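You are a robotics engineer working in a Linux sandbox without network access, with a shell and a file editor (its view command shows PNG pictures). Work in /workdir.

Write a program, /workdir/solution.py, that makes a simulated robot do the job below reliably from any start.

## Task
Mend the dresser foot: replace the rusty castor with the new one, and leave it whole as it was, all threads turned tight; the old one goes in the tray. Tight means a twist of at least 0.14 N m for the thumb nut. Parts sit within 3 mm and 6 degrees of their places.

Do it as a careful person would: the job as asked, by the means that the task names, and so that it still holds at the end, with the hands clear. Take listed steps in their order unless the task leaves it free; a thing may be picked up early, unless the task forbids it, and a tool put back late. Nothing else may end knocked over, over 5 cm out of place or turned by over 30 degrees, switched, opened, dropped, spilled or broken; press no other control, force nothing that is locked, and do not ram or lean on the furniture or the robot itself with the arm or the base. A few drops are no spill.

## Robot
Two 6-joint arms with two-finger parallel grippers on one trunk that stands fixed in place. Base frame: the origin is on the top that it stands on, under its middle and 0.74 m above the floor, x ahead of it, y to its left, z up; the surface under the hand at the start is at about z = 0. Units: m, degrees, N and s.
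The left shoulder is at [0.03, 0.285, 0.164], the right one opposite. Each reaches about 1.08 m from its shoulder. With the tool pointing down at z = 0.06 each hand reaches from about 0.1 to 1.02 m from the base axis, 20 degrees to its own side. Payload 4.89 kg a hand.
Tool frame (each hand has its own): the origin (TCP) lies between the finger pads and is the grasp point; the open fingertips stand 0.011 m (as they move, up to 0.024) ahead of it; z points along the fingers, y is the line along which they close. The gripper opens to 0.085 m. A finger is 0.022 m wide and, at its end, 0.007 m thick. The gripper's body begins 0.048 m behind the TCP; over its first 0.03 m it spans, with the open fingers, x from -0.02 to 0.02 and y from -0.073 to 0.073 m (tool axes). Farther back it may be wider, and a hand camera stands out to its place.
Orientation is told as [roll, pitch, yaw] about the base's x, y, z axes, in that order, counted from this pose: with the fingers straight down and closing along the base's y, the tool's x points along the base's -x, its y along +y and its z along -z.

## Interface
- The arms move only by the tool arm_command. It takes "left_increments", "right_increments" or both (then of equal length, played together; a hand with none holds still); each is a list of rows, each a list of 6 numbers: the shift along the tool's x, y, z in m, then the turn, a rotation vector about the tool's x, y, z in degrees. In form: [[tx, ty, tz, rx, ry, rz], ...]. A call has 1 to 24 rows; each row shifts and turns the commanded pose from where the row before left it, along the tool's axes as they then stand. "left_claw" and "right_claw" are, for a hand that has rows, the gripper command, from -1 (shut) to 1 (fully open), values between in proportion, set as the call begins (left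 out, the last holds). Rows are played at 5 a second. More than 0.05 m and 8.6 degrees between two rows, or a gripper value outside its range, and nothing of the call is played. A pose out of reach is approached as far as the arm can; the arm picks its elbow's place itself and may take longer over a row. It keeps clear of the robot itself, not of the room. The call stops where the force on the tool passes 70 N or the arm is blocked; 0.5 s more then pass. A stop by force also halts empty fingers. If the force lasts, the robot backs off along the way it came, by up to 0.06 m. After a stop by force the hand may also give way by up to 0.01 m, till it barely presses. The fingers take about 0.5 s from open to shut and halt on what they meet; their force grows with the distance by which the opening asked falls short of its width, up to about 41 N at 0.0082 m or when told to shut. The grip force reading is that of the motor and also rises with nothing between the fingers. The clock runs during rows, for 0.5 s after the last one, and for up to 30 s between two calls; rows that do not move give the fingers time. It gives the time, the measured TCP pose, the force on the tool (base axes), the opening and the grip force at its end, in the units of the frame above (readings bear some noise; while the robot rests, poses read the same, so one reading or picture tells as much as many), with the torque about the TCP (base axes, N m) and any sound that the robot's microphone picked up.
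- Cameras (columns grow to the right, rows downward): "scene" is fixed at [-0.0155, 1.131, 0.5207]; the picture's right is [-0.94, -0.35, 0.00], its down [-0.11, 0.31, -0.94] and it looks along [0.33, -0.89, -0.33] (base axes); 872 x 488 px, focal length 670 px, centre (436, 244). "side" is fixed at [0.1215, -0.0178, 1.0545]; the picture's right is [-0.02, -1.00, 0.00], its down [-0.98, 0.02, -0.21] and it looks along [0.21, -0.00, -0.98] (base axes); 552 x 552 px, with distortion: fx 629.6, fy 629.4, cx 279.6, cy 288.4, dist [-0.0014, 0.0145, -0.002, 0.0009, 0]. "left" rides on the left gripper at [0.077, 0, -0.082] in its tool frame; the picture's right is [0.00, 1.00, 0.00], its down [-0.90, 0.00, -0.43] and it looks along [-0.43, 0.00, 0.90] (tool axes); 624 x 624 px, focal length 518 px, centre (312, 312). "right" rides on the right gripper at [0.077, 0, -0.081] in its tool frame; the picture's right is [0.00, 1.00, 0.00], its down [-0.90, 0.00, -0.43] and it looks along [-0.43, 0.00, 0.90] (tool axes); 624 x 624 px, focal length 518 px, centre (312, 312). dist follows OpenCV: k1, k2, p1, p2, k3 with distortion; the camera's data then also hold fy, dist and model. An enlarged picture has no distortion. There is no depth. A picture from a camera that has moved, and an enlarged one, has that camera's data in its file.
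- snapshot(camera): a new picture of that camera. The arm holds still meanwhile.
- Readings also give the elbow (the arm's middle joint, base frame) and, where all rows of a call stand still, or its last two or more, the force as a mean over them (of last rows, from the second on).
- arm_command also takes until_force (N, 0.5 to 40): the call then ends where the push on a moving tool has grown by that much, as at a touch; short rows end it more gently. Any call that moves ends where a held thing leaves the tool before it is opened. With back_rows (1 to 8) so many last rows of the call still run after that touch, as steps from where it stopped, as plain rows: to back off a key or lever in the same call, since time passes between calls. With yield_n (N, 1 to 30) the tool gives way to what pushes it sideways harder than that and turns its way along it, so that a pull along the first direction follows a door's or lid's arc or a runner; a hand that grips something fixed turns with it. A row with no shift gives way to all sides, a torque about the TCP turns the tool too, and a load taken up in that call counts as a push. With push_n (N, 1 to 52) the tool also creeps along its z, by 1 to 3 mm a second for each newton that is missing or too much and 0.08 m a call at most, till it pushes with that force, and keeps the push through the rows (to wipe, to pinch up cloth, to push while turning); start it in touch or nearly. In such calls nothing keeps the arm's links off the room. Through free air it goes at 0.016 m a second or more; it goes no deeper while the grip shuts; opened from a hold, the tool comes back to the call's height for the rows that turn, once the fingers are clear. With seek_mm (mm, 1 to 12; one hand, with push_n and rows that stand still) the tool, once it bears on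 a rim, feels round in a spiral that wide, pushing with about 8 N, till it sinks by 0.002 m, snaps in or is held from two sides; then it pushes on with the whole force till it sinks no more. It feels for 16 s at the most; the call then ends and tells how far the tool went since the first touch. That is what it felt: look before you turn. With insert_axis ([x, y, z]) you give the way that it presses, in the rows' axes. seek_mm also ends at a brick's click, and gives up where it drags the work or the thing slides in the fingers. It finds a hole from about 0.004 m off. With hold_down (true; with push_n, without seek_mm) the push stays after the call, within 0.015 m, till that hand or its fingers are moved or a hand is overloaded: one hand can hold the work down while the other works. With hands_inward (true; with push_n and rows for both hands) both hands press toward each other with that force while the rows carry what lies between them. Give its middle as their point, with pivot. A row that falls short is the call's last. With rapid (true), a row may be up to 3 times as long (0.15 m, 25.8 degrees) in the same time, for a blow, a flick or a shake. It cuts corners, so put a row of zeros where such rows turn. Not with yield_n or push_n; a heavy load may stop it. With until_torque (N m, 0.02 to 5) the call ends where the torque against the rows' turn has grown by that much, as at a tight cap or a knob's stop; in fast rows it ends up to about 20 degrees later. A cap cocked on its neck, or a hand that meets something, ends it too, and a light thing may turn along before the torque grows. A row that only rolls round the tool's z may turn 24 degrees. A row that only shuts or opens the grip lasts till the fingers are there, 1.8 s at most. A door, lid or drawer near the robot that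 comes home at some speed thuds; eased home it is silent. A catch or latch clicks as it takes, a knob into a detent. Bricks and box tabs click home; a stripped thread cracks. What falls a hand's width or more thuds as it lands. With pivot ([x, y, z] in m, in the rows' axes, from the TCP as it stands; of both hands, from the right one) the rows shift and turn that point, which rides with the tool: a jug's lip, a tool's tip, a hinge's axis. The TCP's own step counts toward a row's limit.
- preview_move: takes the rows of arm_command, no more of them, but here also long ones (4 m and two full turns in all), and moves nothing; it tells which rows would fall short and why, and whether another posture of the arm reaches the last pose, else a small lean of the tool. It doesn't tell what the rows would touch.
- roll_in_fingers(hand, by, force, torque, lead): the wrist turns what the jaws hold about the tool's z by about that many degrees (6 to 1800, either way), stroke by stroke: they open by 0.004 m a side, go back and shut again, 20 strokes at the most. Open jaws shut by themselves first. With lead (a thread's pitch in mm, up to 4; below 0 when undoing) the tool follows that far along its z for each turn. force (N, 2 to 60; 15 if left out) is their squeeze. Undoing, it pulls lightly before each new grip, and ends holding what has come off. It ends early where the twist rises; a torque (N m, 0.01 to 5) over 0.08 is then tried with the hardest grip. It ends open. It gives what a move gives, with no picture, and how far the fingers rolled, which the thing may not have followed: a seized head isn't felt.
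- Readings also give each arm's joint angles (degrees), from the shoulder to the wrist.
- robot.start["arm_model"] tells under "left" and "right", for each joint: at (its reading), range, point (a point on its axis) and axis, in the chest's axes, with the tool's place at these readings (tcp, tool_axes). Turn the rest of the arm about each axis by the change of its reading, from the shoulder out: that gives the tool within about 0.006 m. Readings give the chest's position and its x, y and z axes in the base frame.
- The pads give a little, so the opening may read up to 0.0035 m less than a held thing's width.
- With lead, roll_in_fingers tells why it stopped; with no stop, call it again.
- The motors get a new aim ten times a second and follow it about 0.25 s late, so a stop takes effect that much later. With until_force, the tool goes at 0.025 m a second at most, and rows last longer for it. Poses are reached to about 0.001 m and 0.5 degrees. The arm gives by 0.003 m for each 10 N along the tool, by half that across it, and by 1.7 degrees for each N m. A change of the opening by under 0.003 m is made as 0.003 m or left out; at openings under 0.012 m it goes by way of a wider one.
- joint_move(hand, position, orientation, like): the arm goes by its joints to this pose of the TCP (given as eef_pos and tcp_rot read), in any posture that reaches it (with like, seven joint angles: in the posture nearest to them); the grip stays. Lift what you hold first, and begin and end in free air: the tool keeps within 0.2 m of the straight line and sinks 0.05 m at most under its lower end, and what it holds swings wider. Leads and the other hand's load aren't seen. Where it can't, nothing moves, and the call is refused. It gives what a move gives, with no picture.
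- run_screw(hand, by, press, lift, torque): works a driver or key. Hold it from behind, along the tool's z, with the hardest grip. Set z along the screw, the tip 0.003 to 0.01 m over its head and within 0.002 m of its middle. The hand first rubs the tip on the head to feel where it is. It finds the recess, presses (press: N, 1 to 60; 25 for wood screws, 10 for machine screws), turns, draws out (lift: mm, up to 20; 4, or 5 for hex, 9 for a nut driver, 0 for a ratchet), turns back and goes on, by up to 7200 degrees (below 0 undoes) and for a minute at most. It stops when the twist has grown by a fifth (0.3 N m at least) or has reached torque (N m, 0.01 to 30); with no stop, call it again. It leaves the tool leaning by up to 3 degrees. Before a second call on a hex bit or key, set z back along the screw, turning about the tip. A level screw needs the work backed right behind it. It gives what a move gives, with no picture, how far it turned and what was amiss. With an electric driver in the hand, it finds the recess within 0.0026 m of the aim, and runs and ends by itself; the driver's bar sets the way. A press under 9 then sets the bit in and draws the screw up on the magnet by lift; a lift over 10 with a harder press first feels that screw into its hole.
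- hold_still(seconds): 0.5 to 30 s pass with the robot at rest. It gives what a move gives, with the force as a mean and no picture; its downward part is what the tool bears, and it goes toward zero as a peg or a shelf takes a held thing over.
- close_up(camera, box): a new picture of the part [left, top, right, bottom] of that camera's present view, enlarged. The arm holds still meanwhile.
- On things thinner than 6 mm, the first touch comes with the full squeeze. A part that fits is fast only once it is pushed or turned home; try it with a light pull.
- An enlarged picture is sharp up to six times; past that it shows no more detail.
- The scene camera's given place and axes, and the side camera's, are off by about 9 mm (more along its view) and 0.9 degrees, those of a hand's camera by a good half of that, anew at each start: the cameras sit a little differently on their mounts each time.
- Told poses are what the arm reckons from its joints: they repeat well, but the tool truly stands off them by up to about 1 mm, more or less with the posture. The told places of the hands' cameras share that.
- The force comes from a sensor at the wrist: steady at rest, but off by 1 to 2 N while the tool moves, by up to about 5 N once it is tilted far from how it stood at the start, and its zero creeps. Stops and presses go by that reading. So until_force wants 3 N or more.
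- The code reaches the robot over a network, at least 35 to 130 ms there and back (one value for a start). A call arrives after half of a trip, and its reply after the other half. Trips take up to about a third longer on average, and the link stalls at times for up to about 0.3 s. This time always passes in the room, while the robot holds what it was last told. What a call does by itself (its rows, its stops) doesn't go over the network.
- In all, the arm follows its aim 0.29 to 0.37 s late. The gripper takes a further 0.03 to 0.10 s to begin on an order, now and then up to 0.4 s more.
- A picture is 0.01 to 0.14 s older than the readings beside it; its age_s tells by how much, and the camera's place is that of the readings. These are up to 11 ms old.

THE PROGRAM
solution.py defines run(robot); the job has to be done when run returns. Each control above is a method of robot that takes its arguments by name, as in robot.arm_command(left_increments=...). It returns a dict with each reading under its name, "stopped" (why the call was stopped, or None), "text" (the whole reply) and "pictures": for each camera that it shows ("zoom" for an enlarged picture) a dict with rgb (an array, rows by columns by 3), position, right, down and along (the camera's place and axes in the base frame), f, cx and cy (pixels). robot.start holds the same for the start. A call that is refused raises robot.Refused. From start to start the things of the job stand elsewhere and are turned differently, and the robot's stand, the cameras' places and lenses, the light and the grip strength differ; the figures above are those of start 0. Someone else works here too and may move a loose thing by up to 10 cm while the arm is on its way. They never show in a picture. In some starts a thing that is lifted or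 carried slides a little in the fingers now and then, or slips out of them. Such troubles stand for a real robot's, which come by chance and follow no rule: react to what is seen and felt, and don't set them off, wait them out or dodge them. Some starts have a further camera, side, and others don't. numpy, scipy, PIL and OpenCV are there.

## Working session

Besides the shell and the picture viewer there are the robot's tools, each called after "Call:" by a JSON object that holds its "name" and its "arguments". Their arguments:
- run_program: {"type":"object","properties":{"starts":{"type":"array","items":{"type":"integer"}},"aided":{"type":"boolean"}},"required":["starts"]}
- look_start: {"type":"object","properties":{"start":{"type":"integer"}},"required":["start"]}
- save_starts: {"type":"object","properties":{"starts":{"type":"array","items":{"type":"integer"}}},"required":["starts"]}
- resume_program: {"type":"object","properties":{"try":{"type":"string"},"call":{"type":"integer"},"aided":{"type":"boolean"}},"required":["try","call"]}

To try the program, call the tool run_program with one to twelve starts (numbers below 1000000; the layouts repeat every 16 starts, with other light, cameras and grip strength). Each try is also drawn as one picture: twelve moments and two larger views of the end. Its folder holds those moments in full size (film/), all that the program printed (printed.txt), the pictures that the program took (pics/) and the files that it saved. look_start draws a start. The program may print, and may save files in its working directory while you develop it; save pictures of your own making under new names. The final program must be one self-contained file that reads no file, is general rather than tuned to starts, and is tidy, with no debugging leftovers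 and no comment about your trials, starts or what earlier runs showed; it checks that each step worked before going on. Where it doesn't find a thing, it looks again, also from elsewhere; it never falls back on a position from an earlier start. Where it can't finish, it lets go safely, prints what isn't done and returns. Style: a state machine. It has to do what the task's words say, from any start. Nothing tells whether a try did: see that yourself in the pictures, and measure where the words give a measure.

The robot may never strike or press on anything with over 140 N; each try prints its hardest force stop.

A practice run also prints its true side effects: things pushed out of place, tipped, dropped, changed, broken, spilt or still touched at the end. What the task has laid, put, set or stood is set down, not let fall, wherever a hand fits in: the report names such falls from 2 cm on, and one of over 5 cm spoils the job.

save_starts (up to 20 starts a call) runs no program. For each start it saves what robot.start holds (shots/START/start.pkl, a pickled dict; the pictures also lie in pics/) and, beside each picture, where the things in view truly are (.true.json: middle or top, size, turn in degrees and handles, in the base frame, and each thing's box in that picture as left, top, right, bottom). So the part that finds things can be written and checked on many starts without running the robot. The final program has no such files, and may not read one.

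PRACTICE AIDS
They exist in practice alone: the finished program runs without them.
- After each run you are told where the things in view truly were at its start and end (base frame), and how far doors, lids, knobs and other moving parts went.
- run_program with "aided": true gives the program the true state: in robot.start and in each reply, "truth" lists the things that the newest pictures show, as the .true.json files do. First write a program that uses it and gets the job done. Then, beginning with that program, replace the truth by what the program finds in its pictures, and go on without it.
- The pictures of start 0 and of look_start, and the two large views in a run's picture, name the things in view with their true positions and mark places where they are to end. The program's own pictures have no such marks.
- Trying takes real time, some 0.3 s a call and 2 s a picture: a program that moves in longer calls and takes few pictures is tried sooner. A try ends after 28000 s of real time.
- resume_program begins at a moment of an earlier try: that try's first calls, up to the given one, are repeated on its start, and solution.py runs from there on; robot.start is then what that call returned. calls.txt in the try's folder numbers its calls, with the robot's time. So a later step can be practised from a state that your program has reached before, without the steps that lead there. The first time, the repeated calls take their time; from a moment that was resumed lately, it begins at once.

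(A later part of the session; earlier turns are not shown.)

Call:
{"name": "run_program", "arguments": {"starts": [0,1,2,4,6,8,9,11,12,13,15,19], "aided": true}}

```text
start 0: the program ran to its end; ended at 958 s after 579 calls; force stops 0; side effects: none; picture: runs/015_start0/film.png
truly, at the start (base frame, m): dresser foot middle [0.359, 0.004, 0.04], turned -68.0 degrees; new castor middle [0.213, -0.276, 0.014], turned -32.0 degrees; thumb nut middle [0.392, 0.008, 0.06], turned -68.0 degrees; thumb nut middle [0.296, 0.022, 0.06], turned -68.0 degrees; thumb nut middle [0.332, -0.068, 0.06], turned -68.0 degrees; rusty castor middle [0.353, -0.008, 0.054], turned -68.0 degrees; scrap tray top [0.274, 0.241, 0.013], turned -88.0 degrees; dresser foot leaflet middle [0.652, -0.135, 0.133], turned -87.0 degrees; rusty castor wheel middle [0.331, -0.017, 0.09], turned to -0.0 degrees (shut 0.0, open 360.0); rusty castor fork middle [0.339, -0.013, 0.067], turned to 0.0 degrees (shut 0.0, open 360.0); new castor wheel middle [0.2, -0.296, 0.05], turned to 0.0 degrees (shut 0.0, open 360.0); new castor fork middle [0.205, -0.288, 0.027], turned to -0.0 degrees (shut 0.0, open 360.0); castor work board middle [0.337, -0.002, 0.005], turned -88.0 degrees; tray middle [0.274, 0.241, 0.023], turned -88.0 degrees
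truly, at the end (base frame, m): dresser foot middle [0.361, 0.004, 0.04], turned -69.0 degrees; new castor middle [0.355, -0.007, 0.054], turned -69.0 degrees; thumb nut middle [0.394, 0.008, 0.06], turned -39.0 degrees; thumb nut middle [0.298, 0.022, 0.06], turned 18.0 degrees; thumb nut middle [0.333, -0.068, 0.06], turned -82.0 degrees; rusty castor middle [0.288, 0.245, 0.018], turned -68.0 degrees; scrap tray top [0.275, 0.241, 0.013], turned -88.0 degrees; rusty castor wheel middle [0.265, 0.236, 0.054], turned to -1.8 degrees (shut 0.0, open 360.0); rusty castor fork middle [0.274, 0.24, 0.031], turned to 0.7 degrees (shut 0.0, open 360.0); tray middle [0.275, 0.241, 0.023], turned -88.0 degrees; new castor wheel middle [0.333, -0.016, 0.09], turned to 1.0 degrees (shut 0.0, open 360.0); new castor fork middle [0.341, -0.013, 0.067], turned to 0.3 degrees (shut 0.0, open 360.0); castor work board middle [0.337, -0.003, 0.005], turned -88.0 degrees
truly, parts that move: rusty castor wheel turns from 0 (shut) to 360 (open) degrees: -0 at the start, -1.8 to 0.1 on the way, -1.8 at the end; rusty castor fork turns from 0 (shut) to 360 (open) degrees: 0 at the start, 0 to 0.8 on the way, 0.7 at the end; new castor wheel turns from 0 (shut) to 360 (open) degrees: 0 at the start, 0 to 1.5 on the way, 1 at the end; new castor fork turns from 0 (shut) to 360 (open) degrees: -0 at the start, -0 to 1.9 on the way, 0.3 at the end
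Trouble in lay_nut: there is nothing between the fingers.
Done: the new castor is on, its nuts are tight and the old one is in the tray.

start 1: the program ran to its end; ended at 951 s after 563 calls; force stops 0; side effects: none; picture: runs/015_start1/film.png
truly, at the start (base frame, m): dresser foot middle [0.355, -0.047, 0.04], turned -83.0 degrees; new castor middle [0.266, -0.349, 0.014], turned 94.0 degrees; thumb nut middle [0.388, -0.052, 0.06], turned -83.0 degrees; thumb nut middle [0.299, -0.014, 0.06], turned -83.0 degrees; thumb nut middle [0.311, -0.11, 0.06], turned -83.0 degrees; rusty castor middle [0.347, -0.057, 0.054], turned -83.0 degrees; scrap tray top [0.259, 0.209, 0.013], turned -86.0 degrees; dresser foot leaflet middle [0.656, -0.059, 0.133], turned -87.0 degrees; rusty castor wheel middle [0.323, -0.06, 0.09], turned to -0.0 degrees (shut 0.0, open 360.0); rusty castor fork middle [0.332, -0.059, 0.067], turned to 0.0 degrees (shut 0.0, open 360.0); new castor wheel middle [0.29, -0.347, 0.05], turned to -0.0 degrees (shut 0.0, open 360.0); new castor fork middle [0.281, -0.348, 0.027], turned to -0.0 degrees (shut 0.0, open 360.0); castor work board middle [0.332, -0.031, 0.005], turned -86.0 degrees; tray middle [0.259, 0.209, 0.023], turned -86.0 degrees
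truly, at the end (base frame, m): dresser foot middle [0.352, -0.045, 0.04], turned -84.0 degrees; new castor middle [0.343, -0.054, 0.054], turned -84.0 degrees; thumb nut middle [0.385, -0.05, 0.06], turned -81.0 degrees; thumb nut middle [0.296, -0.011, 0.06], turned -1.0 degrees; thumb nut middle [0.306, -0.107, 0.06], turned -92.0 degrees; rusty castor middle [0.273, 0.211, 0.018], turned -83.0 degrees; scrap tray top [0.26, 0.209, 0.013], turned -86.0 degrees; rusty castor wheel middle [0.25, 0.208, 0.054], turned to -1.2 degrees (shut 0.0, open 360.0); rusty castor fork middle [0.259, 0.209, 0.031], turned to -0.7 degrees (shut 0.0, open 360.0); tray middle [0.26, 0.209, 0.023], turned -86.0 degrees; new castor wheel middle [0.319, -0.057, 0.09], turned to -2.3 degrees (shut 0.0, open 360.0); new castor fork middle [0.328, -0.056, 0.067], turned to -1.1 degrees (shut 0.0, open 360.0); castor work board middle [0.333, -0.031, 0.005], turned -86.0 degrees
truly, parts that move: rusty castor wheel turns from 0 (shut) to 360 (open) degrees: -0 at the start, -1.2 to -0 on the way, -1.2 at the end; rusty castor fork turns from 0 (shut) to 360 (open) degrees: 0 at the start, -0.9 to 0 on the way, -0.7 at the end; new castor wheel turns from 0 (shut) to 360 (open) degrees: -0 at the start, -2.3 to -0 on the way, -2.3 at the end; new castor fork turns from 0 (shut) to 360 (open) degrees: -0 at the start, -3.4 to 0.7 on the way, -1.1 at the end
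Done: the new castor is on, its nuts are tight and the old one is in the tray.

start 2: the program ran to its end; ended at 994 s after 604 calls; force stops 0; side effects: none; picture: runs/015_start2/film.png
truly, at the start (base frame, m): dresser foot middle [0.341, -0.002, 0.04], turned -88.0 degrees; new castor middle [0.196, -0.285, 0.014], turned 107.0 degrees; thumb nut middle [0.373, -0.009, 0.06], turned -88.0 degrees; thumb nut middle [0.288, 0.036, 0.06], turned -88.0 degrees; thumb nut middle [0.291, -0.061, 0.06], turned -88.0 degrees; rusty castor middle [0.331, -0.011, 0.054], turned -88.0 degrees; scrap tray top [0.286, 0.234, 0.013], turned -91.0 degrees; dresser foot leaflet middle [0.628, 0.033, 0.133], turned -90.0 degrees; rusty castor wheel middle [0.307, -0.012, 0.09], turned to -0.0 degrees (shut 0.0, open 360.0); rusty castor fork middle [0.316, -0.012, 0.067], turned to 0.0 degrees (shut 0.0, open 360.0); new castor wheel middle [0.219, -0.278, 0.05], turned to -0.0 degrees (shut 0.0, open 360.0); castor work board middle [0.339, -0.012, 0.005], turned -91.0 degrees; new castor fork middle [0.21, -0.281, 0.027], turned to 0.0 degrees (shut 0.0, open 360.0); tray middle [0.286, 0.234, 0.023], turned -91.0 degrees
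truly, at the end (base frame, m): dresser foot middle [0.338, 0.003, 0.04], turned -88.0 degrees; new castor middle [0.329, -0.007, 0.054], turned -88.0 degrees; thumb nut middle [0.371, -0.005, 0.06], turned -68.0 degrees; thumb nut middle [0.285, 0.041, 0.06], turned -2.0 degrees; thumb nut middle [0.288, -0.056, 0.06], turned -76.0 degrees; rusty castor middle [0.298, 0.235, 0.018], turned -88.0 degrees; scrap tray top [0.287, 0.234, 0.013], turned -91.0 degrees; rusty castor wheel middle [0.274, 0.234, 0.054], turned to -2.3 degrees (shut 0.0, open 360.0); rusty castor fork middle [0.283, 0.235, 0.031], turned to 0.8 degrees (shut 0.0, open 360.0); tray middle [0.287, 0.234, 0.023], turned -91.0 degrees; new castor wheel middle [0.305, -0.007, 0.09], turned to 0.6 degrees (shut 0.0, open 360.0); new castor fork middle [0.314, -0.007, 0.067], turned to -3.0 degrees (shut 0.0, open 360.0); castor work board middle [0.339, -0.012, 0.005], turned -91.0 degrees; dresser foot leaflet middle [0.628, 0.033, 0.133], turned -90.0 degrees
truly, parts that move: rusty castor wheel turns from 0 (shut) to 360 (open) degrees: -0 at the start, -2.3 to -0 on the way, -2.3 at the end; rusty castor fork turns from 0 (shut) to 360 (open) degrees: 0 at the start, -0.9 to 0.8 on the way, 0.8 at the end; new castor wheel turns from 0 (shut) to 360 (open) degrees: -0 at the start, -0 to 0.6 on the way, 0.6 at the end; new castor fork turns from 0 (shut) to 360 (open) degrees: 0 at the start, -4.2 to 0.4 on the way, -3 at the end
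Trouble in start_nut: the thread does not take the nut.
Done: the new castor is on, its nuts are tight and the old one is in the tray.

start 4: the program ran to its end; ended at 1244 s after 806 calls; force stops 0; side effects: none; picture: runs/015_start4/film.png
truly, at the start (base frame, m): dresser foot middle [0.405, 0.126, 0.04], turned -80.0 degrees; new castor middle [0.231, -0.137, 0.014], turned -82.0 degrees; thumb nut middle [0.438, 0.122, 0.06], turned -80.0 degrees; thumb nut middle [0.347, 0.155, 0.06], turned -80.0 degrees; thumb nut middle [0.364, 0.06, 0.06], turned -80.0 degrees; rusty castor middle [0.396, 0.115, 0.054], turned -80.0 degrees; scrap tray top [0.269, 0.361, 0.013], turned -85.0 degrees; dresser foot leaflet middle [0.67, 0.083, 0.133], turned -90.0 degrees; rusty castor wheel middle [0.373, 0.111, 0.09], turned to -0.0 degrees (shut 0.0, open 360.0); rusty castor fork middle [0.382, 0.112, 0.067], turned to 0.0 degrees (shut 0.0, open 360.0); castor work board middle [0.345, 0.122, 0.005], turned -85.0 degrees; tray middle [0.269, 0.361, 0.023], turned -85.0 degrees; new castor wheel middle [0.207, -0.141, 0.05], turned to 0.0 degrees (shut 0.0, open 360.0)
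truly, at the end (base frame, m): dresser foot middle [0.398, 0.124, 0.04], turned -80.0 degrees; new castor middle [0.39, 0.114, 0.054], turned -81.0 degrees; thumb nut middle [0.432, 0.121, 0.06], turned -72.0 degrees; thumb nut middle [0.341, 0.155, 0.06], turned -6.0 degrees; thumb nut middle [0.357, 0.059, 0.06], turned -82.0 degrees; rusty castor middle [0.273, 0.374, 0.018], turned -19.0 degrees; scrap tray top [0.269, 0.361, 0.013], turned -85.0 degrees; rusty castor wheel middle [0.264, 0.352, 0.054], turned to -1.5 degrees (shut 0.0, open 360.0); rusty castor fork middle [0.268, 0.36, 0.031], turned to -6.6 degrees (shut 0.0, open 360.0); tray middle [0.269, 0.361, 0.023], turned -85.0 degrees; new castor wheel middle [0.367, 0.11, 0.09], turned to 0.2 degrees (shut 0.0, open 360.0); new castor fork middle [0.376, 0.112, 0.067], turned to 3.7 degrees (shut 0.0, open 360.0); castor work board middle [0.345, 0.122, 0.005], turned -85.0 degrees
truly, parts that move: rusty castor wheel turns from 0 (shut) to 360 (open) degrees: -0 at the start, -2.8 to -0 on the way, -1.5 at the end; rusty castor fork turns from 0 (shut) to 360 (open) degrees: 0 at the start, -6.6 to 0 on the way, -6.6 at the end; new castor wheel turns from 0 (shut) to 360 (open) degrees: 0 at the start, -0.4 to 0.3 on the way, 0.2 at the end; new castor fork turns from 0 (shut) to 360 (open) degrees: -0 at the start, -0 to 3.7 on the way, 3.7 at the end
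Trouble in put_in_tray: there is nothing underneath.
Trouble in take_old_castor: a castor cannot be seen.
Trouble in take_old_castor: a castor cannot be seen.
Trouble in take_old_castor: a castor cannot be seen.
Trouble in start_nut: the thread does not take the nut.
Trouble in inspect: a castor cannot be seen.
Done: the new castor is on, its nuts are tight and the old one is in the tray.

start 6: the program ran to its end; ended at 1020 s after 619 calls; force stops 0; side effects: none; picture: runs/015_start6/film.png
truly, at the start (base frame, m): dresser foot middle [0.324, -0.046, 0.04], turned -74.0 degrees; new castor middle [0.263, -0.314, 0.014], turned -68.0 degrees; thumb nut middle [0.357, -0.046, 0.06], turned -74.0 degrees; thumb nut middle [0.263, -0.023, 0.06], turned -74.0 degrees; thumb nut middle [0.29, -0.116, 0.06], turned -74.0 degrees; rusty castor middle [0.317, -0.058, 0.054], turned -74.0 degrees; scrap tray top [0.26, 0.203, 0.013], turned -88.0 degrees; dresser foot leaflet middle [0.659, -0.118, 0.133], turned -91.0 degrees; rusty castor wheel middle [0.294, -0.065, 0.09], turned to -0.0 degrees (shut 0.0, open 360.0); rusty castor fork middle [0.303, -0.062, 0.067], turned to 0.0 degrees (shut 0.0, open 360.0); tray middle [0.26, 0.203, 0.023], turned -88.0 degrees; castor work board middle [0.325, -0.04, 0.005], turned -88.0 degrees
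truly, at the end (base frame, m): dresser foot middle [0.321, -0.045, 0.04], turned -74.0 degrees; new castor middle [0.314, -0.057, 0.054], turned -74.0 degrees; thumb nut middle [0.354, -0.045, 0.06], turned -1.0 degrees; thumb nut middle [0.26, -0.022, 0.06], turned 13.0 degrees; thumb nut middle [0.287, -0.115, 0.06], turned -88.0 degrees; rusty castor middle [0.274, 0.206, 0.018], turned -73.0 degrees; scrap tray top [0.261, 0.202, 0.013], turned -88.0 degrees; rusty castor wheel middle [0.251, 0.2, 0.054], turned to -1.5 degrees (shut 0.0, open 360.0); rusty castor fork middle [0.26, 0.202, 0.031], turned to -0.1 degrees (shut 0.0, open 360.0); tray middle [0.261, 0.202, 0.023], turned -88.0 degrees; new castor wheel middle [0.291, -0.064, 0.09], turned to -1.3 degrees (shut 0.0, open 360.0); new castor fork middle [0.3, -0.061, 0.067], turned to 1.3 degrees (shut 0.0, open 360.0); castor work board middle [0.326, -0.04, 0.005], turned -88.0 degrees
truly, parts that move: rusty castor wheel turns from 0 (shut) to 360 (open) degrees: -0 at the start, -1.5 to -0 on the way, -1.5 at the end; rusty castor fork turns from 0 (shut) to 360 (open) degrees: 0 at the start, -0.1 to 0.3 on the way, -0.1 at the end; new castor wheel turns from 0 (shut) to 360 (open) degrees: -0 at the start, -1.3 to -0 on the way, -1.3 at the end; new castor fork turns from 0 (shut) to 360 (open) degrees: -0 at the start, -0.1 to 1.3 on the way, 1.3 at the end
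Trouble in lay_nut: the load does not come all the way down.
Trouble in take_new_castor: there is nothing between the fingers.
Done: the new castor is on, its nuts are tight and the old one is in the tray.

start 8: the program ran to its end; ended at 958 s after 574 calls; force stops 0; side effects: none; picture: runs/015_start8/film.png
truly, at the start (base frame, m): dresser foot middle [0.396, -0.021, 0.04], turned -96.0 degrees; new castor middle [0.219, -0.249, 0.014], turned 61.0 degrees; thumb nut middle [0.427, -0.034, 0.06], turned -96.0 degrees; thumb nut middle [0.349, 0.024, 0.06], turned -96.0 degrees; thumb nut middle [0.338, -0.072, 0.06], turned -96.0 degrees; rusty castor middle [0.385, -0.029, 0.054], turned -96.0 degrees; scrap tray top [0.293, 0.229, 0.013], turned -90.0 degrees; dresser foot leaflet middle [0.638, 0.043, 0.133], turned -89.0 degrees; rusty castor wheel middle [0.361, -0.026, 0.09], turned to -0.0 degrees (shut 0.0, open 360.0); rusty castor fork middle [0.37, -0.027, 0.067], turned to 0.0 degrees (shut 0.0, open 360.0); new castor wheel middle [0.24, -0.261, 0.05], turned to -0.0 degrees (shut 0.0, open 360.0); tray middle [0.293, 0.229, 0.023], turned -90.0 degrees; castor work board middle [0.346, -0.017, 0.005], turned -90.0 degrees; new castor fork middle [0.232, -0.256, 0.027], turned to 0.0 degrees (shut 0.0, open 360.0)
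truly, at the end (base frame, m): dresser foot middle [0.395, -0.021, 0.04], turned -97.0 degrees; new castor middle [0.384, -0.028, 0.054], turned -97.0 degrees; thumb nut middle [0.425, -0.034, 0.06], turned -25.0 degrees; thumb nut middle [0.348, 0.024, 0.06], turned -9.0 degrees; thumb nut middle [0.336, -0.072, 0.06], turned -103.0 degrees; rusty castor middle [0.307, 0.228, 0.018], turned -97.0 degrees; scrap tray top [0.293, 0.228, 0.013], turned -90.0 degrees; rusty castor wheel middle [0.283, 0.232, 0.054], turned to -3.6 degrees (shut 0.0, open 360.0); rusty castor fork middle [0.292, 0.23, 0.031], turned to -2.6 degrees (shut 0.0, open 360.0); tray middle [0.293, 0.228, 0.023], turned -90.0 degrees; new castor wheel middle [0.36, -0.025, 0.09], turned to 1.5 degrees (shut 0.0, open 360.0); new castor fork middle [0.369, -0.026, 0.067], turned to -3.8 degrees (shut 0.0, open 360.0); castor work board middle [0.347, -0.017, 0.005], turned -90.0 degrees; dresser foot leaflet middle [0.638, 0.043, 0.133], turned -89.0 degrees
truly, parts that move: rusty castor wheel turns from 0 (shut) to 360 (open) degrees: -0 at the start, -3.6 to -0 on the way, -3.6 at the end; rusty castor fork turns from 0 (shut) to 360 (open) degrees: 0 at the start, -2.6 to 0 on the way, -2.6 at the end; new castor wheel turns from 0 (shut) to 360 (open) degrees: -0 at the start, -0 to 1.8 on the way, 1.5 at the end; new castor fork turns from 0 (shut) to 360 (open) degrees: 0 at the start, -3.8 to 0.7 on the way, -3.8 at the end
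Done: the new castor is on, its nuts are tight and the old one is in the tray.

start 9: the program ran to its end; ended at 972 s after 602 calls; force stops 0; side effects: none; picture: runs/015_start9/film.png
truly, at the start (base frame, m): dresser foot middle [0.31, 0.047, 0.04], turned -100.0 degrees; new castor middle [0.208, -0.206, 0.014], turned 139.0 degrees; thumb nut middle [0.34, 0.032, 0.06], turned -100.0 degrees; thumb nut middle [0.265, 0.095, 0.06], turned -100.0 degrees; thumb nut middle [0.249, -0.001, 0.06], turned -100.0 degrees; rusty castor middle [0.298, 0.04, 0.054], turned -100.0 degrees; scrap tray top [0.313, 0.303, 0.013], turned -92.0 degrees; dresser foot leaflet middle [0.659, 0.031, 0.133], turned -90.0 degrees; tray middle [0.313, 0.303, 0.023], turned -92.0 degrees; rusty castor wheel middle [0.275, 0.044, 0.09], turned to -0.0 degrees (shut 0.0, open 360.0); rusty castor fork middle [0.284, 0.042, 0.067], turned to 0.0 degrees (shut 0.0, open 360.0); new castor wheel middle [0.223, -0.188, 0.05], turned to 0.0 degrees (shut 0.0, open 360.0); castor work board middle [0.359, 0.057, 0.005], turned -92.0 degrees
truly, at the end (base frame, m): dresser foot middle [0.307, 0.05, 0.04], turned -101.0 degrees; new castor middle [0.273, 0.035, 0.054], turned 139.0 degrees; thumb nut middle [0.337, 0.035, 0.06], turned -32.0 degrees; thumb nut middle [0.264, 0.098, 0.06], turned -58.0 degrees; thumb nut middle [0.246, 0.003, 0.06], turned -111.0 degrees; rusty castor middle [0.325, 0.299, 0.018], turned -99.0 degrees; scrap tray top [0.313, 0.303, 0.013], turned -92.0 degrees; rusty castor wheel middle [0.302, 0.304, 0.054], turned to -4.3 degrees (shut 0.0, open 360.0); rusty castor fork middle [0.31, 0.302, 0.031], turned to -2.4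 degrees (shut 0.0, open 360.0); tray middle [0.313, 0.303, 0.023], turned -92.0 degrees; new castor wheel middle [0.275, 0.039, 0.09], turned to 1.8 degrees (shut 0.0, open 360.0); new castor fork middle [0.281, 0.045, 0.067], turned to -184.4 degrees (shut 0.0, open 360.0); castor work board middle [0.36, 0.056, 0.005], turned -92.0 degrees
truly, parts that move: rusty castor wheel turns from 0 (shut) to 360 (open) degrees: -0 at the start, -4.3 to -0 on the way, -4.3 at the end; rusty castor fork turns from 0 (shut) to 360 (open) degrees: 0 at the start, -2.5 to 0 on the way, -2.4 at the end; new castor wheel turns from 0 (shut) to 360 (open) degrees: 0 at the start, -0.8 to 1.8 on the way, 1.8 at the end; new castor fork turns from 0 (shut) to 360 (open) degrees: 0 at the start, -185 to 0 on the way, -184.4 at the end
Trouble in bring_to_foot: there is nothing between the fingers.
Done: the new castor is on, its nuts are tight and the old one is in the tray.

start 11: the program ran to its end; ended at 986 s after 619 calls; force stops 0; side effects: none; picture: runs/015_start11/film.png
truly, at the start (base frame, m): dresser foot middle [0.314, 0.075, 0.04], turned -101.0 degrees; new castor middle [0.199, -0.195, 0.014], turned 119.0 degrees; thumb nut middle [0.344, 0.061, 0.06], turned -101.0 degrees; thumb nut middle [0.271, 0.124, 0.06], turned -101.0 degrees; thumb nut middle [0.253, 0.029, 0.06], turned -101.0 degrees; rusty castor middle [0.303, 0.068, 0.054], turned -101.0 degrees; scrap tray top [0.254, 0.332, 0.013], turned -91.0 degrees; dresser foot leaflet middle [0.637, 0.189, 0.133], turned -89.0 degrees; tray middle [0.254, 0.332, 0.023], turned -91.0 degrees
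truly, at the end (base frame, m): dresser foot middle [0.314, 0.075, 0.04], turned -101.0 degrees; new castor middle [0.303, 0.068, 0.054], turned -101.0 degrees; thumb nut middle [0.344, 0.06, 0.06], turned -29.0 degrees; thumb nut middle [0.27, 0.124, 0.06], turned -28.0 degrees; thumb nut middle [0.252, 0.028, 0.06], turned -112.0 degrees; rusty castor middle [0.268, 0.338, 0.018], turned -71.0 degrees; scrap tray top [0.254, 0.332, 0.013], turned -91.0 degrees; rusty castor wheel middle [0.246, 0.329, 0.054], turned to -0.9 degrees (shut 0.0, open 360.0); rusty castor fork middle [0.254, 0.333, 0.031], turned to 4.9 degrees (shut 0.0, open 360.0); tray middle [0.254, 0.332, 0.023], turned -91.0 degrees; new castor wheel middle [0.279, 0.074, 0.09], turned to 1.0 degrees (shut 0.0, open 360.0); new castor fork middle [0.288, 0.071, 0.067], turned to -5.7 degrees (shut 0.0, open 360.0); castor work board middle [0.305, 0.086, 0.005], turned -91.0 degrees; dresser foot leaflet middle [0.637, 0.189, 0.133], turned -89.0 degrees
truly, parts that move: rusty castor wheel turns from 0 (shut) to 360 (open) degrees: -0 at the start, -0.9 to 1.7 on the way, -0.9 at the end; rusty castor fork turns from 0 (shut) to 360 (open) degrees: 0 at the start, -1.9 to 4.9 on the way, 4.9 at the end; new castor wheel turns from 0 (shut) to 360 (open) degrees: -0 at the start, -0 to 1.1 on the way, 1 at the end; new castor fork turns from 0 (shut) to 360 (open) degrees: 0 at the start, -5.7 to 0 on the way, -5.7 at the end
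Trouble in put_in_tray: there is nothing underneath.
Done: the new castor is on, its nuts are tight and the old one is in the tray.

start 12: the program ran to its end; ended at 1351 s after 830 calls; force stops 0; side effects: none; picture: runs/015_start12/film.png
truly, at the start (base frame, m): dresser foot middle [0.377, -0.005, 0.04], turned -88.0 degrees; new castor middle [0.225, -0.303, 0.014], turned 124.0 degrees; thumb nut middle [0.409, -0.013, 0.06], turned -88.0 degrees; thumb nut middle [0.323, 0.032, 0.06], turned -88.0 degrees; thumb nut middle [0.327, -0.065, 0.06], turned -88.0 degrees; rusty castor middle [0.367, -0.015, 0.054], turned -88.0 degrees; scrap tray top [0.302, 0.242, 0.013], turned -94.0 degrees; new castor wheel middle [0.245, -0.29, 0.05], turned to -0.0 degrees (shut 0.0, open 360.0); new castor fork middle [0.238, -0.295, 0.027], turned to -0.0 degrees (shut 0.0, open 360.0); dresser foot leaflet middle [0.652, -0.038, 0.133], turned -90.0 degrees; rusty castor wheel middle [0.343, -0.016, 0.09], turned to -0.0 degrees (shut 0.0, open 360.0); rusty castor fork middle [0.352, -0.015, 0.067], turned to 0.0 degrees (shut 0.0, open 360.0); castor work board middle [0.339, -0.006, 0.005], turned -94.0 degrees
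truly, at the end (base frame, m): dresser foot middle [0.375, -0.002, 0.04], turned -89.0 degrees; new castor middle [0.366, -0.012, 0.054], turned -89.0 degrees; thumb nut middle [0.407, -0.011, 0.06], turned -58.0 degrees; thumb nut middle [0.323, 0.036, 0.06], turned -4.0 degrees; thumb nut middle [0.324, -0.061, 0.06], turned -105.0 degrees; rusty castor middle [0.317, 0.243, 0.018], turned -83.0 degrees; scrap tray top [0.303, 0.242, 0.013], turned -94.0 degrees; rusty castor wheel middle [0.293, 0.241, 0.054], turned to -5.0 degrees (shut 0.0, open 360.0); rusty castor fork middle [0.302, 0.241, 0.031], turned to -5.6 degrees (shut 0.0, open 360.0); tray middle [0.303, 0.242, 0.023], turned -94.0 degrees; new castor wheel middle [0.342, -0.011, 0.09], turned to -2.6 degrees (shut 0.0, open 360.0); new castor fork middle [0.351, -0.012, 0.067], turned to -5.5 degrees (shut 0.0, open 360.0); castor work board middle [0.34, -0.006, 0.005], turned -94.0 degrees
truly, parts that move: new castor wheel turns from 0 (shut) to 360 (open) degrees: -0 at the start, -2.6 to -0 on the way, -2.6 at the end; new castor fork turns from 0 (shut) to 360 (open) degrees: -0 at the start, -6.7 to -0 on the way, -5.5 at the end; rusty castor wheel turns from 0 (shut) to 360 (open) degrees: -0 at the start, -5 to 11.2 on the way, -5 at the end; rusty castor fork turns from 0 (shut) to 360 (open) degrees: 0 at the start, -7.6 to 0 on the way, -5.6 at the end
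Trouble in lay_nut: the load does not come all the way down.
Trouble in put_in_tray: the plate of the held castor is not seen.
Trouble in start_nut: the thread does not take the nut.
Trouble in start_nut: the thread does not take the nut.
Trouble in inspect: a castor cannot be seen.
Trouble in inspect: a castor cannot be seen.
Done: the new castor is on, its nuts are tight and the old one is in the tray.

start 13: the program ran to its end; ended at 946 s after 572 calls; force stops 0; side effects: none; picture: runs/015_start13/film.png
truly, at the start (base frame, m): dresser foot middle [0.395, 0.033, 0.04], turned -96.0 degrees; new castor middle [0.208, -0.185, 0.014], turned 70.0 degrees; thumb nut middle [0.426, 0.021, 0.06], turned -96.0 degrees; thumb nut middle [0.347, 0.078, 0.06], turned -96.0 degrees; thumb nut middle [0.337, -0.019, 0.06], turned -96.0 degrees; rusty castor middle [0.384, 0.026, 0.054], turned -96.0 degrees; scrap tray top [0.309, 0.285, 0.013], turned -91.0 degrees; dresser foot leaflet middle [0.655, 0.044, 0.133], turned -90.0 degrees; rusty castor wheel middle [0.36, 0.028, 0.09], turned to -0.0 degrees (shut 0.0, open 360.0); rusty castor fork middle [0.369, 0.027, 0.067], turned to 0.0 degrees (shut 0.0, open 360.0); new castor wheel middle [0.23, -0.193, 0.05], turned to -0.0 degrees (shut 0.0, open 360.0); castor work board middle [0.359, 0.039, 0.005], turned -91.0 degrees; new castor fork middle [0.222, -0.19, 0.027], turned to -0.0 degrees (shut 0.0, open 360.0); tray middle [0.309, 0.285, 0.023], turned -91.0 degrees
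truly, at the end (base frame, m): dresser foot middle [0.393, 0.039, 0.04], turned -96.0 degrees; new castor middle [0.382, 0.032, 0.054], turned -96.0 degrees; thumb nut middle [0.424, 0.027, 0.06], turned -69.0 degrees; thumb nut middle [0.346, 0.084, 0.06], turned -9.0 degrees; thumb nut middle [0.335, -0.012, 0.06], turned -94.0 degrees; rusty castor middle [0.324, 0.282, 0.018], turned -96.0 degrees; scrap tray top [0.31, 0.285, 0.013], turned -91.0 degrees; rusty castor wheel middle [0.3, 0.285, 0.054], turned to -1.4 degrees (shut 0.0, open 360.0); rusty castor fork middle [0.309, 0.284, 0.031], turned to -0.3 degrees (shut 0.0, open 360.0); tray middle [0.31, 0.285, 0.023], turned -91.0 degrees; new castor wheel middle [0.358, 0.035, 0.09], turned to 0.3 degrees (shut 0.0, open 360.0); new castor fork middle [0.367, 0.033, 0.067], turned to -4.0 degrees (shut 0.0, open 360.0); castor work board middle [0.359, 0.039, 0.005], turned -91.0 degrees; dresser foot leaflet middle [0.655, 0.044, 0.133], turned -90.0 degrees
truly, parts that move: rusty castor wheel turns from 0 (shut) to 360 (open) degrees: -0 at the start, -1.4 to -0 on the way, -1.4 at the end; rusty castor fork turns from 0 (shut) to 360 (open) degrees: 0 at the start, -0.6 to 0 on the way, -0.3 at the end; new castor wheel turns from 0 (shut) to 360 (open) degrees: -0 at the start, -0 to 0.4 on the way, 0.3 at the end; new castor fork turns from 0 (shut) to 360 (open) degrees: -0 at the start, -4.5 to -0 on the way, -4 at the end
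Done: the new castor is on, its nuts are tight and the old one is in the tray.

start 15: the program ran to its end; ended at 922 s after 564 calls; force stops 0; side effects: none; picture: runs/015_start15/film.png
truly, at the start (base frame, m): dresser foot middle [0.426, 0.095, 0.04], turned -92.0 degrees; new castor middle [0.287, -0.086, 0.014], turned -9.0 degrees; thumb nut middle [0.457, 0.085, 0.06], turned -92.0 degrees; thumb nut middle [0.375, 0.136, 0.06], turned -92.0 degrees; thumb nut middle [0.372, 0.04, 0.06], turned -92.0 degrees; rusty castor middle [0.415, 0.087, 0.054], turned -92.0 degrees; scrap tray top [0.314, 0.344, 0.013], turned -92.0 degrees; rusty castor wheel middle [0.391, 0.087, 0.09], turned to -0.0 degrees (shut 0.0, open 360.0); dresser foot leaflet middle [0.668, 0.128, 0.133], turned -91.0 degrees; rusty castor fork middle [0.401, 0.087, 0.067], turned to 0.0 degrees (shut 0.0, open 360.0); tray middle [0.314, 0.344, 0.023], turned -92.0 degrees; new castor wheel middle [0.283, -0.109, 0.05], turned to 0.0 degrees (shut 0.0, open 360.0); new castor fork middle [0.285, -0.1, 0.027], turned to 0.0 degrees (shut 0.0, open 360.0); castor work board middle [0.361, 0.097, 0.005], turned -92.0 degrees
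truly, at the end (base frame, m): dresser foot middle [0.424, 0.095, 0.04], turned -91.0 degrees; new castor middle [0.414, 0.087, 0.054], turned -91.0 degrees; thumb nut middle [0.456, 0.085, 0.06], turned -82.0 degrees; thumb nut middle [0.373, 0.136, 0.06], turned -3.0 degrees; thumb nut middle [0.371, 0.039, 0.06], turned -104.0 degrees; rusty castor middle [0.326, 0.343, 0.018], turned -91.0 degrees; scrap tray top [0.314, 0.344, 0.013], turned -92.0 degrees; rusty castor wheel middle [0.302, 0.343, 0.054], turned to 0.1 degrees (shut 0.0, open 360.0); rusty castor fork middle [0.311, 0.343, 0.031], turned to -0.2 degrees (shut 0.0, open 360.0); tray middle [0.314, 0.344, 0.023], turned -92.0 degrees; new castor wheel middle [0.39, 0.087, 0.09], turned to 0.6 degrees (shut 0.0, open 360.0); new castor fork middle [0.399, 0.087, 0.067], turned to -0.7 degrees (shut 0.0, open 360.0); castor work board middle [0.361, 0.097, 0.005], turned -92.0 degrees; dresser foot leaflet middle [0.668, 0.128, 0.133], turned -91.0 degrees
truly, parts that move: rusty castor wheel turns from 0 (shut) to 360 (open) degrees: -0 at the start, -0 to 0.1 on the way, 0.1 at the end; rusty castor fork turns from 0 (shut) to 360 (open) degrees: 0 at the start, -0.2 to 0.3 on the way, -0.2 at the end; new castor wheel turns from 0 (shut) to 360 (open) degrees: 0 at the start, 0 to 1.2 on the way, 0.6 at the end; new castor fork turns from 0 (shut) to 360 (open) degrees: 0 at the start, -0.9 to 3.8 on the way, -0.7 at the end
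Done: the new castor is on, its nuts are tight and the old one is in the tray.

start 19: the program ran to its end; ended at 1001 s after 595 calls; force stops 0; side effects: none; picture: runs/015_start19/film.png
truly, at the start (base frame, m): dresser foot middle [0.375, -0.1, 0.04], turned -81.0 degrees; new castor middle [0.179, -0.302, 0.014], turned 105.0 degrees; thumb nut middle [0.408, -0.105, 0.06], turned -81.0 degrees; thumb nut middle [0.317, -0.069, 0.06], turned -81.0 degrees; thumb nut middle [0.332, -0.165, 0.06], turned -81.0 degrees; rusty castor middle [0.366, -0.111, 0.054], turned -81.0 degrees; scrap tray top [0.267, 0.15, 0.013], turned -88.0 degrees; dresser foot leaflet middle [0.651, -0.081, 0.133], turned -87.0 degrees; rusty castor wheel middle [0.343, -0.114, 0.09], turned to -0.0 degrees (shut 0.0, open 360.0); rusty castor fork middle [0.352, -0.113, 0.067], turned to 0.0 degrees (shut 0.0, open 360.0); castor work board middle [0.332, -0.093, 0.005], turned -88.0 degrees; tray middle [0.267, 0.15, 0.023], turned -88.0 degrees
truly, at the end (base frame, m): dresser foot middle [0.371, -0.099, 0.04], turned -82.0 degrees; new castor middle [0.363, -0.109, 0.054], turned -82.0 degrees; thumb nut middle [0.404, -0.103, 0.06], turned -69.0 degrees; thumb nut middle [0.314, -0.067, 0.06], turned 5.0 degrees; thumb nut middle [0.327, -0.163, 0.06], turned -68.0 degrees; rusty castor middle [0.284, 0.152, 0.018], turned -81.0 degrees; scrap tray top [0.268, 0.149, 0.013], turned -88.0 degrees; rusty castor wheel middle [0.26, 0.149, 0.054], turned to -1.9 degrees (shut 0.0, open 360.0); rusty castor fork middle [0.269, 0.15, 0.031], turned to -1.2 degrees (shut 0.0, open 360.0); tray middle [0.268, 0.149, 0.023], turned -88.0 degrees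; new castor wheel middle [0.339, -0.111, 0.09], turned to 0.2 degrees (shut 0.0, open 360.0); new castor fork middle [0.348, -0.111, 0.067], turned to -4.0 degrees (shut 0.0, open 360.0); castor work board middle [0.332, -0.093, 0.005], turned -88.0 degrees
truly, parts that move: rusty castor wheel turns from 0 (shut) to 360 (open) degrees: -0 at the start, -1.9 to -0 on the way, -1.9 at the end; rusty castor fork turns from 0 (shut) to 360 (open) degrees: 0 at the start, -1.5 to 0 on the way, -1.2 at the end; new castor wheel turns from 0 (shut) to 360 (open) degrees: -0 at the start, -0 to 0.2 on the way, 0.2 at the end; new castor fork turns from 0 (shut) to 360 (open) degrees: -0 at the start, -4.2 to 0.1 on the way, -4 at the end
Trouble in lay_nut: there is nothing between the fingers.
Trouble in lay_nut: there is nothing between the fingers.
Done: the new castor is on, its nuts are tight and the old one is in the tray.
```

```bash
cd /workdir && for s in 0 2 4 6 9 11 12 19; do echo S$s $(python3 dev/dg.py runs/015_start$s/log.txt -s | cut -c1-48); done; python3 dev/dg.py runs/015_start9/log.txt 268 300 -c -t | cut -c1-160
```

```text
S0 @233 TROUBLE lay_nut there is nothing between th
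S2 @493 TROUBLE start_nut the thread does not take
S4 @260 TROUBLE put_in_tray there is nothing undern @301 TROUBLE take_old_castor a castor cannot be @337 TROUBLE take_old_castor a castor cannot be @373 TROUBLE take_old_castor a castor cannot be @457 TROUBLE start_nut the thread does not take @753 TROUBLE inspect a castor cannot be seen
S6 @241 TROUBLE lay_nut the load does not come all @310 TROUBLE take_new_castor there is nothing be
S9 @292 TROUBLE bring_to_foot there is nothing betw
S11 @271 TROUBLE put_in_tray there is nothing undern
S12 @236 TROUBLE lay_nut the load does not come all @291 TROUBLE put_in_tray the plate of the held c @379 TROUBLE start_nut the thread does not take @577 TROUBLE start_nut the thread does not take @711 TROUBLE inspect a castor cannot be seen @780 TROUBLE inspect a castor cannot be seen
S19 @164 TROUBLE lay_nut there is nothing between th @180 TROUBLE lay_nut there is nothing between th
#268 t440.1 L4r claw: 1.0 0.3458 0.3021 0.2654 -0.3 25.5 -0.2 F 0.9 0.8 0.3 T -0.08 0.12 0.02 g 0.0853 0.1 
   T#269 rusty castor [0.325, 0.299, 0.018] -99.0
  PLATE 0.63 0.58 [-0.0012 -0.0006 0.0025] [0.627 0.7423 -1.1341]
#271 t442.0 L3r claw: 1.0 0.3442 0.3011 0.1683 -0.2 25.7 -0.2 F 1.0 0.7 0.0 T -0.05 0.13 0.04 g 0.0853 0.1 
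  PLATE 0.76 0.7 [0.0004 0.0006 0.0002] [-0.0443 0.7422 -0.1537]
  CASTOR [0.311 0.3015 0.0128] -10.2 165.0 0.69
  IN TRAY [0.0018 0.0006 0.0002] 0.68
@273 STATE choose
#275 t444.6 L6r claw: 1.0 0.3177 0.0418 0.2214 0.3 25.4 -0.1 F 0.7 0.9 0.1 T -0.09 0.12 0.04 g 0.0853 0.1 
  WOOD 0.84 [-0.0008 0.0001 0. ] -10.4
  FOOT [0.2828 0.0423 0.049 ] -10.4
@276 STATE take_new_castor
#278 t447.5 L6r claw: 1.0 0.2567 -0.1975 0.3013 0.0 25.6 0.2 F 0.8 0.9 0.5 T -0.08 0.09 0.04 g 0.0853 0.1 
  PLATE 0.87 0.8 [-0.0072 0.0008 -0.0016] [-1.8223 -0.2806 0.702 ]
#281 t449.6 L4r claw: 1.0 0.2498 -0.1968 0.1643 -0.1 25.7 0.2 F 1.0 0.5 0.3 T -0.03 0.12 0.03 g 0.0853 0.0 
  PLATE 0.9 0.99 [0.0004 0.0007 -0.0006] [-0.1392 0.4367 0.7043]
  CASTOR [0.216 -0.1963 0.0078] -131.3 48.0 0.77
  GRASP 48.0 0.0 -239.1009
#284 t452.5 L7r claw: 0.176 0.2205 -0.1921 0.1557 0.0 -0.2 48.1 F 0.1 0.7 -0.4 T -0.08 0.0 0.01 g 0.0504 0.1 
#285 t453.4 L1r  0.2205 -0.1914 0.1107 0.1 -0.2 47.9 F 0.1 0.8 -0.2 T -0.1 0.01 0.02 g 0.0504 0.0 
  PLATE 0.86 0.92 [-0.0003 0.0001 0.001 ] [-0.3644 0.2659 -0.0121]
#287 t456.4 L11r until_force: 5.0 0.2203 -0.1913 0.0558 0.1 -0.2 47.9 F -0.1 0.8 0.2 T -0.11 -0.01 0.02 g 0.0504 0.1 
#288 t457.9 L3r claw: -0.718 0.2203 -0.1913 0.056 0.1 -0.1 47.9 F -0.18 0.74 0.66 T -0.09 -0.21 0.02 g 0.0248 42.2 
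#289 t458.9 L2r until_force: 10.0 0.2204 -0.1919 0.0636 0.0 -0.2 47.9 F 0.1 0.6 -2.7 T -0.07 0.0 0.01 g 0.0248 42.3 
@289 STATE bring_to_foot
#290 t464.4 L24r  0.2183 -0.173 0.0649 -0.1 -0.5 -143.6 F -0.2 0.8 0.3 T -0.11 0.08 0.0 g 0.0248 42.1 
#291 t466.3 L6r  0.2175 -0.1679 0.065 -0.1 -0.6 168.7 F -0.6 0.5 0.3 T 0.05 -0.1 0.02 g 0.0248 42.0 
#292 t467.6 L3r  0.2176 -0.1679 0.1266 -0.1 -0.5 168.8 F 0.0 0.6 -0.5 T -0.07 -0.01 0.0 g 0.014 2.7 
@292 TROUBLE bring_to_foot there is nothing between the fingers
@292 STATE recover
@292 STATE let_go
#293 t469.3 L3r claw: np.float64(-0.153) 0.2174 -0.1677 0.1255 -0.1 -0.6 168.8 F 0.04 0.75 -0.54 T -0.09 0.0 -0.01 g 0.0364 0.1 
#294 t470.1 L1r  0.2176 -0.1679 0.1549 -0.1 -0.5 168.8 F 0.1 0.5 -0.4 T -0.06 0.0 0.0 g 0.0364 0.0 
@294 STATE choose
#296 t475.8 L24r claw: 1.0 0.3123 0.035 0.2175 -0.4 24.5 -7.7 F 0.2 0.5 -0.4 T -0.04 0.05 0.03 g 0.0853 0.0 
#297 t476.6 L1r claw: 1.0 0.3167 0.0433 0.2206 -0.2 25.6 0.1 F 0.5 0.6 0.3 T -0.05 0.05 0.03 g 0.0853 0.0 
   T#298 new castor [0.211, -0.166, 0.014] 82.0; new fork  -184.8
  WOOD 0.81 [-0.0001 0.0001 0. ] -10.3
  FOOT [0.2827 0.0424 0.049 ] -10.3
@298 STATE take_new_castor
#300 t480.6 L5r claw: 1.0 0.252 -0.1669 0.2625 -0.2 25.6 0.1 F 0.9 0.7 0.0 T -0.06 0.14 0.03 g 0.0853 0.0 
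```

```bash
cd /workdir && python3 dev/dg.py runs/015_start4/log.txt 244 302 -c -t | cut -c1-150 | grep -v "claw: 1.0"; python3 dev/dg.py runs/015_start11/log.txt 255 274 -c -t | cut -c1-150
```

```text
  TRAY [0.2678 0.3604 0.013 ] 0.95
  GRASP 9.0 0.0 60.0
#250 t438.2 L7r claw: 0.176 0.3749 0.1102 0.1568 0.2 0.3 8.8 F 0.5 0.1 -0.1 T -0.02 0.08 0.0 g 0.0505 0.0 
#251 t439.2 L1r  0.3749 0.1103 0.1516 0.0 0.2 8.8 F -0.1 -0.2 0.2 T 0.01 0.0 0.02 g 0.0505 0.0 
  PLATE 0.75 0.8 [-0.0003 0.0005 -0.0004] [-0.3161 -0.0281 -0.1161]
#253 t442.2 L11r until_force: 5.0 0.3754 0.11 0.0974 0.0 0.2 8.8 F 0.1 -0.1 0.1 T 0.0 0.02 0.01 g 0.0505 0.1 
#254 t444.1 L3r claw: -0.718 0.3754 0.11 0.0975 0.0 0.2 8.8 F -0.01 -0.08 0.46 T -0.12 0.05 0.01 g 0.0247 37.8 
#255 t445.7 L4r until_force: 10.0 0.3748 0.1103 0.1147 0.0 0.3 8.8 F 0.1 0.2 -3.3 T -0.04 0.05 -0.02 g 0.0247 37.8 
@255 STATE put_in_tray
#256 t446.6 L1r  0.3749 0.1103 0.1255 0.0 0.3 8.8 F -0.6 0.4 -3.5 T -0.05 -0.07 -0.02 g 0.0247 38.2 
#257 t449.2 L9r  0.2647 0.3544 0.1249 -0.2 0.3 69.0 F 0.2 -0.3 -2.8 T 0.02 0.05 0.0 g 0.0247 37.5 
   T#258 rusty castor [0.272, 0.373, 0.081] -20.0
  PLATE 0.5 0.7 [-0.0002 0.0002 -0.0002] [-0.6063 -0.4203 -0.1683]
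  TRAY NOW [0.0015 -0.0015 0. ] 0.4
#259 t450.9 L2r  0.2647 0.3544 0.0928 -0.1 -0.3 69.0 F 0.0 0.2 -2.6 T -0.04 0.02 0.0 g 0.0247 37.7 
#260 t454.6 L15r until_force: 4.0 0.2645 0.3546 0.062 -0.1 -0.2 69.0 F -0.3 -0.1 -2.5 T 0.0 -0.01 0.0 g 0.0247 38.1 
@260 TROUBLE put_in_tray there is nothing underneath
@260 STATE recover
@260 STATE set_castor_down
#261 t455.7 L2r  0.2649 0.3546 0.1255 -0.1 -0.2 69.0 F 0.1 -0.1 -2.9 T -0.01 0.03 0.0 g 0.0247 37.9 
#262 t456.6 L1r  0.268 0.3605 0.126 0.0 -0.2 69.0 F 0.1 -0.2 -2.7 T 0.01 0.03 0.0 g 0.0247 37.8 
@262 STATE let_go
#263 t462.3 L24r until_force: 4.0 0.2678 0.3604 0.0611 0.0 -0.2 69.0 F -0.1 -0.1 -2.0 T 0.0 0.01 0.0 g 0.0247 37.5 row 24 : FORCE
#264 t463.9 L3r claw: np.float64(-0.136) 0.2677 0.3604 0.0611 -0.1 -0.2 69.0 F 0.11 -0.22 0.05 T 0.02 0.03 0.01 g 0.0365 0.0 
#265 t465.2 L3r  0.2675 0.3601 0.1544 -0.1 -0.3 69.0 F 0.2 0.4 -0.9 T -0.05 0.05 -0.01 g 0.0365 0.2 
@265 STATE choose
   T#268 rusty castor [0.275, 0.38, 0.018] -20.0; rusty fork  -2.8
  WOOD 0.85 [-0. -0.0004 0. ] 10.1
  FOOT [0.3806 0.1104 0.049 ] 10.1
@268 STATE take_old_castor
  TRAY [0.2678 0.3604 0.013 ] 0.49
  PLATE 0.61 0.45 [0.0016 0.0049 0.0027] [-0.9344 0.1739 0.848 ]
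  PLATE 0.32 0.19 [0.0079 0.0048 -0.0007] [0.0323 -0.2769 0.6501]
  PLATE 0.58 0.47 [0.0022 0.0051 0.0027] [-0.4089 0.4815 0.9235]
  PLATE 0.32 0.16 [-0.0284 -0.0571 0.0001] [-1.1661 0.6815 1.1857]
  PLATE 0.61 0.38 [0.0011 0.0047 0.0013] [-0.5455 0.0138 0.9288]
  PLATE 0.41 0.25 [0.0051 0.0061 -0.0026] [-1.4082 -3.2458 -0.6958]
  PLATE 0.63 0.43 [0.0019 0.0059 0.0028] [0.1445 1.049 0.9984]
  PLATE 0.39 0.16 [-0.0027 0.0083 -0.0018] [-0.8237 -0.2659 -0.7274]
  PLATE 0.39 0.26 [0.0023 0.0053 0.0001] [-0.4081 -0.0916 1.114 ]
  PLATE 0.38 0.08 [-0.0232 0.0283 -0.0006] [-0.1651 1.1612 1.8225]
  PLATE 0.36 0.28 [-0.1333 -0.1217 -0.0016] [-1.1243 -2.0858 1.8283]
  PLATE 0.4 0.23 [-0.1256 -0.1247 -0.0002] [-0.6138 2.0131 -1.0125]
  PLATE 0.31 0.27 [-0.1131 -0.0876 0.0001] [1.1005 0.0239 -0.662 ]
  PLATE 0.34 0.42 [-0.1253 -0.1236 -0.0008] [0.9496 0.5676 -0.9679]
  PLATE 0.36 0.28 [-0.1332 -0.118 -0.0017] [0.2622 -2.8683 1.2299]
  PLATE 0.47 0.3 [-0.1219 -0.1235 -0.0033] [-0.5985 -0.7492 -0.3408]
  PLATE 0.44 0.27 [-0.1334 -0.1197 -0.0011] [0.0096 -1.4607 -0.4503]
  PLATE 0.44 0.33 [-0.1264 -0.1271 -0.0021] [2.2214 0.6439 -0.8939]
  PLATE 0.36 0.29 [-0.1323 -0.1174 -0.0015] [-1.0142 -3.762 1.0298]
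  PLATE 0.47 0.42 [-0.1209 -0.1222 -0.0035] [-1.7358 -2.9482 -0.2466]
@301 TROUBLE take_old_castor a castor cannot be seen
@301 STATE recover
@301 STATE let_go
@301 STATE choose
  GRASP -192.0 0.0 60.0
#260 t433.1 L24r claw: 0.176 0.2816 0.0813 0.1617 -0.2 1.1 175.3 F 0.4 0.4 0.3 T -0.04 0.05 0.01 g 0.0501 0.1 
#261 t433.9 L1r claw: 0.176 0.2817 0.0716 0.1562 -0.3 0.0 167.7 F 0.0 -0.3 0.4 T 0.04 -0.02 0.01 g 0.0501 0.0 
#262 t434.8 L1r  0.2826 0.071 0.1514 -0.3 0.0 167.8 F 0.0 0.1 0.5 T 0.0 -0.01 -0.01 g 0.0501 0.0 
  PLATE 0.63 0.82 [0.0007 0.0005 -0.0004] [0.0512 1.2062 0.1227]
#264 t437.9 L11r until_force: 5.0 0.2824 0.0717 0.0967 -0.3 0.0 167.8 F 0.1 0.0 -0.1 T 0.01 0.02 0.0 g 0.0501 0.1 
#265 t439.6 L3r claw: -0.718 0.2823 0.0717 0.0968 -0.2 0.0 167.8 F -0.07 0.37 0.55 T 0.08 -0.12 -0.01 g 0.0252 42.5 
#266 t441.0 L4r until_force: 10.0 0.2822 0.0718 0.1144 -0.3 -0.1 167.8 F -0.1 -0.2 -3.0 T 0.05 -0.03 -0.01 g 0.0252 41.6 
@266 STATE put_in_tray
#267 t441.9 L1r  0.2818 0.0729 0.1251 -0.3 0.0 167.8 F 0.4 0.0 -2.7 T 0.02 0.05 -0.01 g 0.0252 42.4 
#268 t444.4 L9r  0.2474 0.3263 0.1237 0.0 -0.3 -131.9 F 0.7 -0.7 -2.8 T 0.1 0.08 -0.01 g 0.0252 42.3 
   T#269 rusty castor [0.261, 0.342, 0.081] -40.0
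  PLATE 0.63 0.84 [-0.0005 0.0009 0.0007] [0.2202 -0.4805 -0.0123]
  TRAY NOW [0.0013 0.0021 0. ] 0.4
#270 t445.9 L2r  0.2478 0.3267 0.0918 -0.3 -0.8 -131.9 F 0.0 0.0 -2.1 T -0.01 -0.01 -0.01 g 0.0252 42.1 
#271 t449.5 L15r until_force: 4.0 0.2478 0.3265 0.0633 -0.3 -0.8 -131.9 F 0.3 0.1 -2.4 T -0.02 0.04 -0.01 g 0.0252 41.7 
@271 TROUBLE put_in_tray there is nothing underneath
@271 STATE recover
@271 STATE set_castor_down
#272 t450.6 L2r  0.2475 0.3269 0.1262 0.3 -0.7 -132.0 F 0.1 0.1 -2.4 T -0.02 0.02 -0.01 g 0.0252 41.8 
#273 t451.5 L1r  0.2528 0.3316 0.1259 0.4 -0.7 -131.9 F 0.4 -0.3 -2.2 T 0.05 0.02 -0.02 g 0.0252 42.3 
@273 STATE let_go
#274 t456.7 L24r until_force: 4.0 0.2526 0.3309 0.0626 0.4 -0.7 -131.9 F 0.2 -0.2 -2.2 T 0.03 0.02 0.0 g 0.0252 41.8 left hand out of reach approached
```

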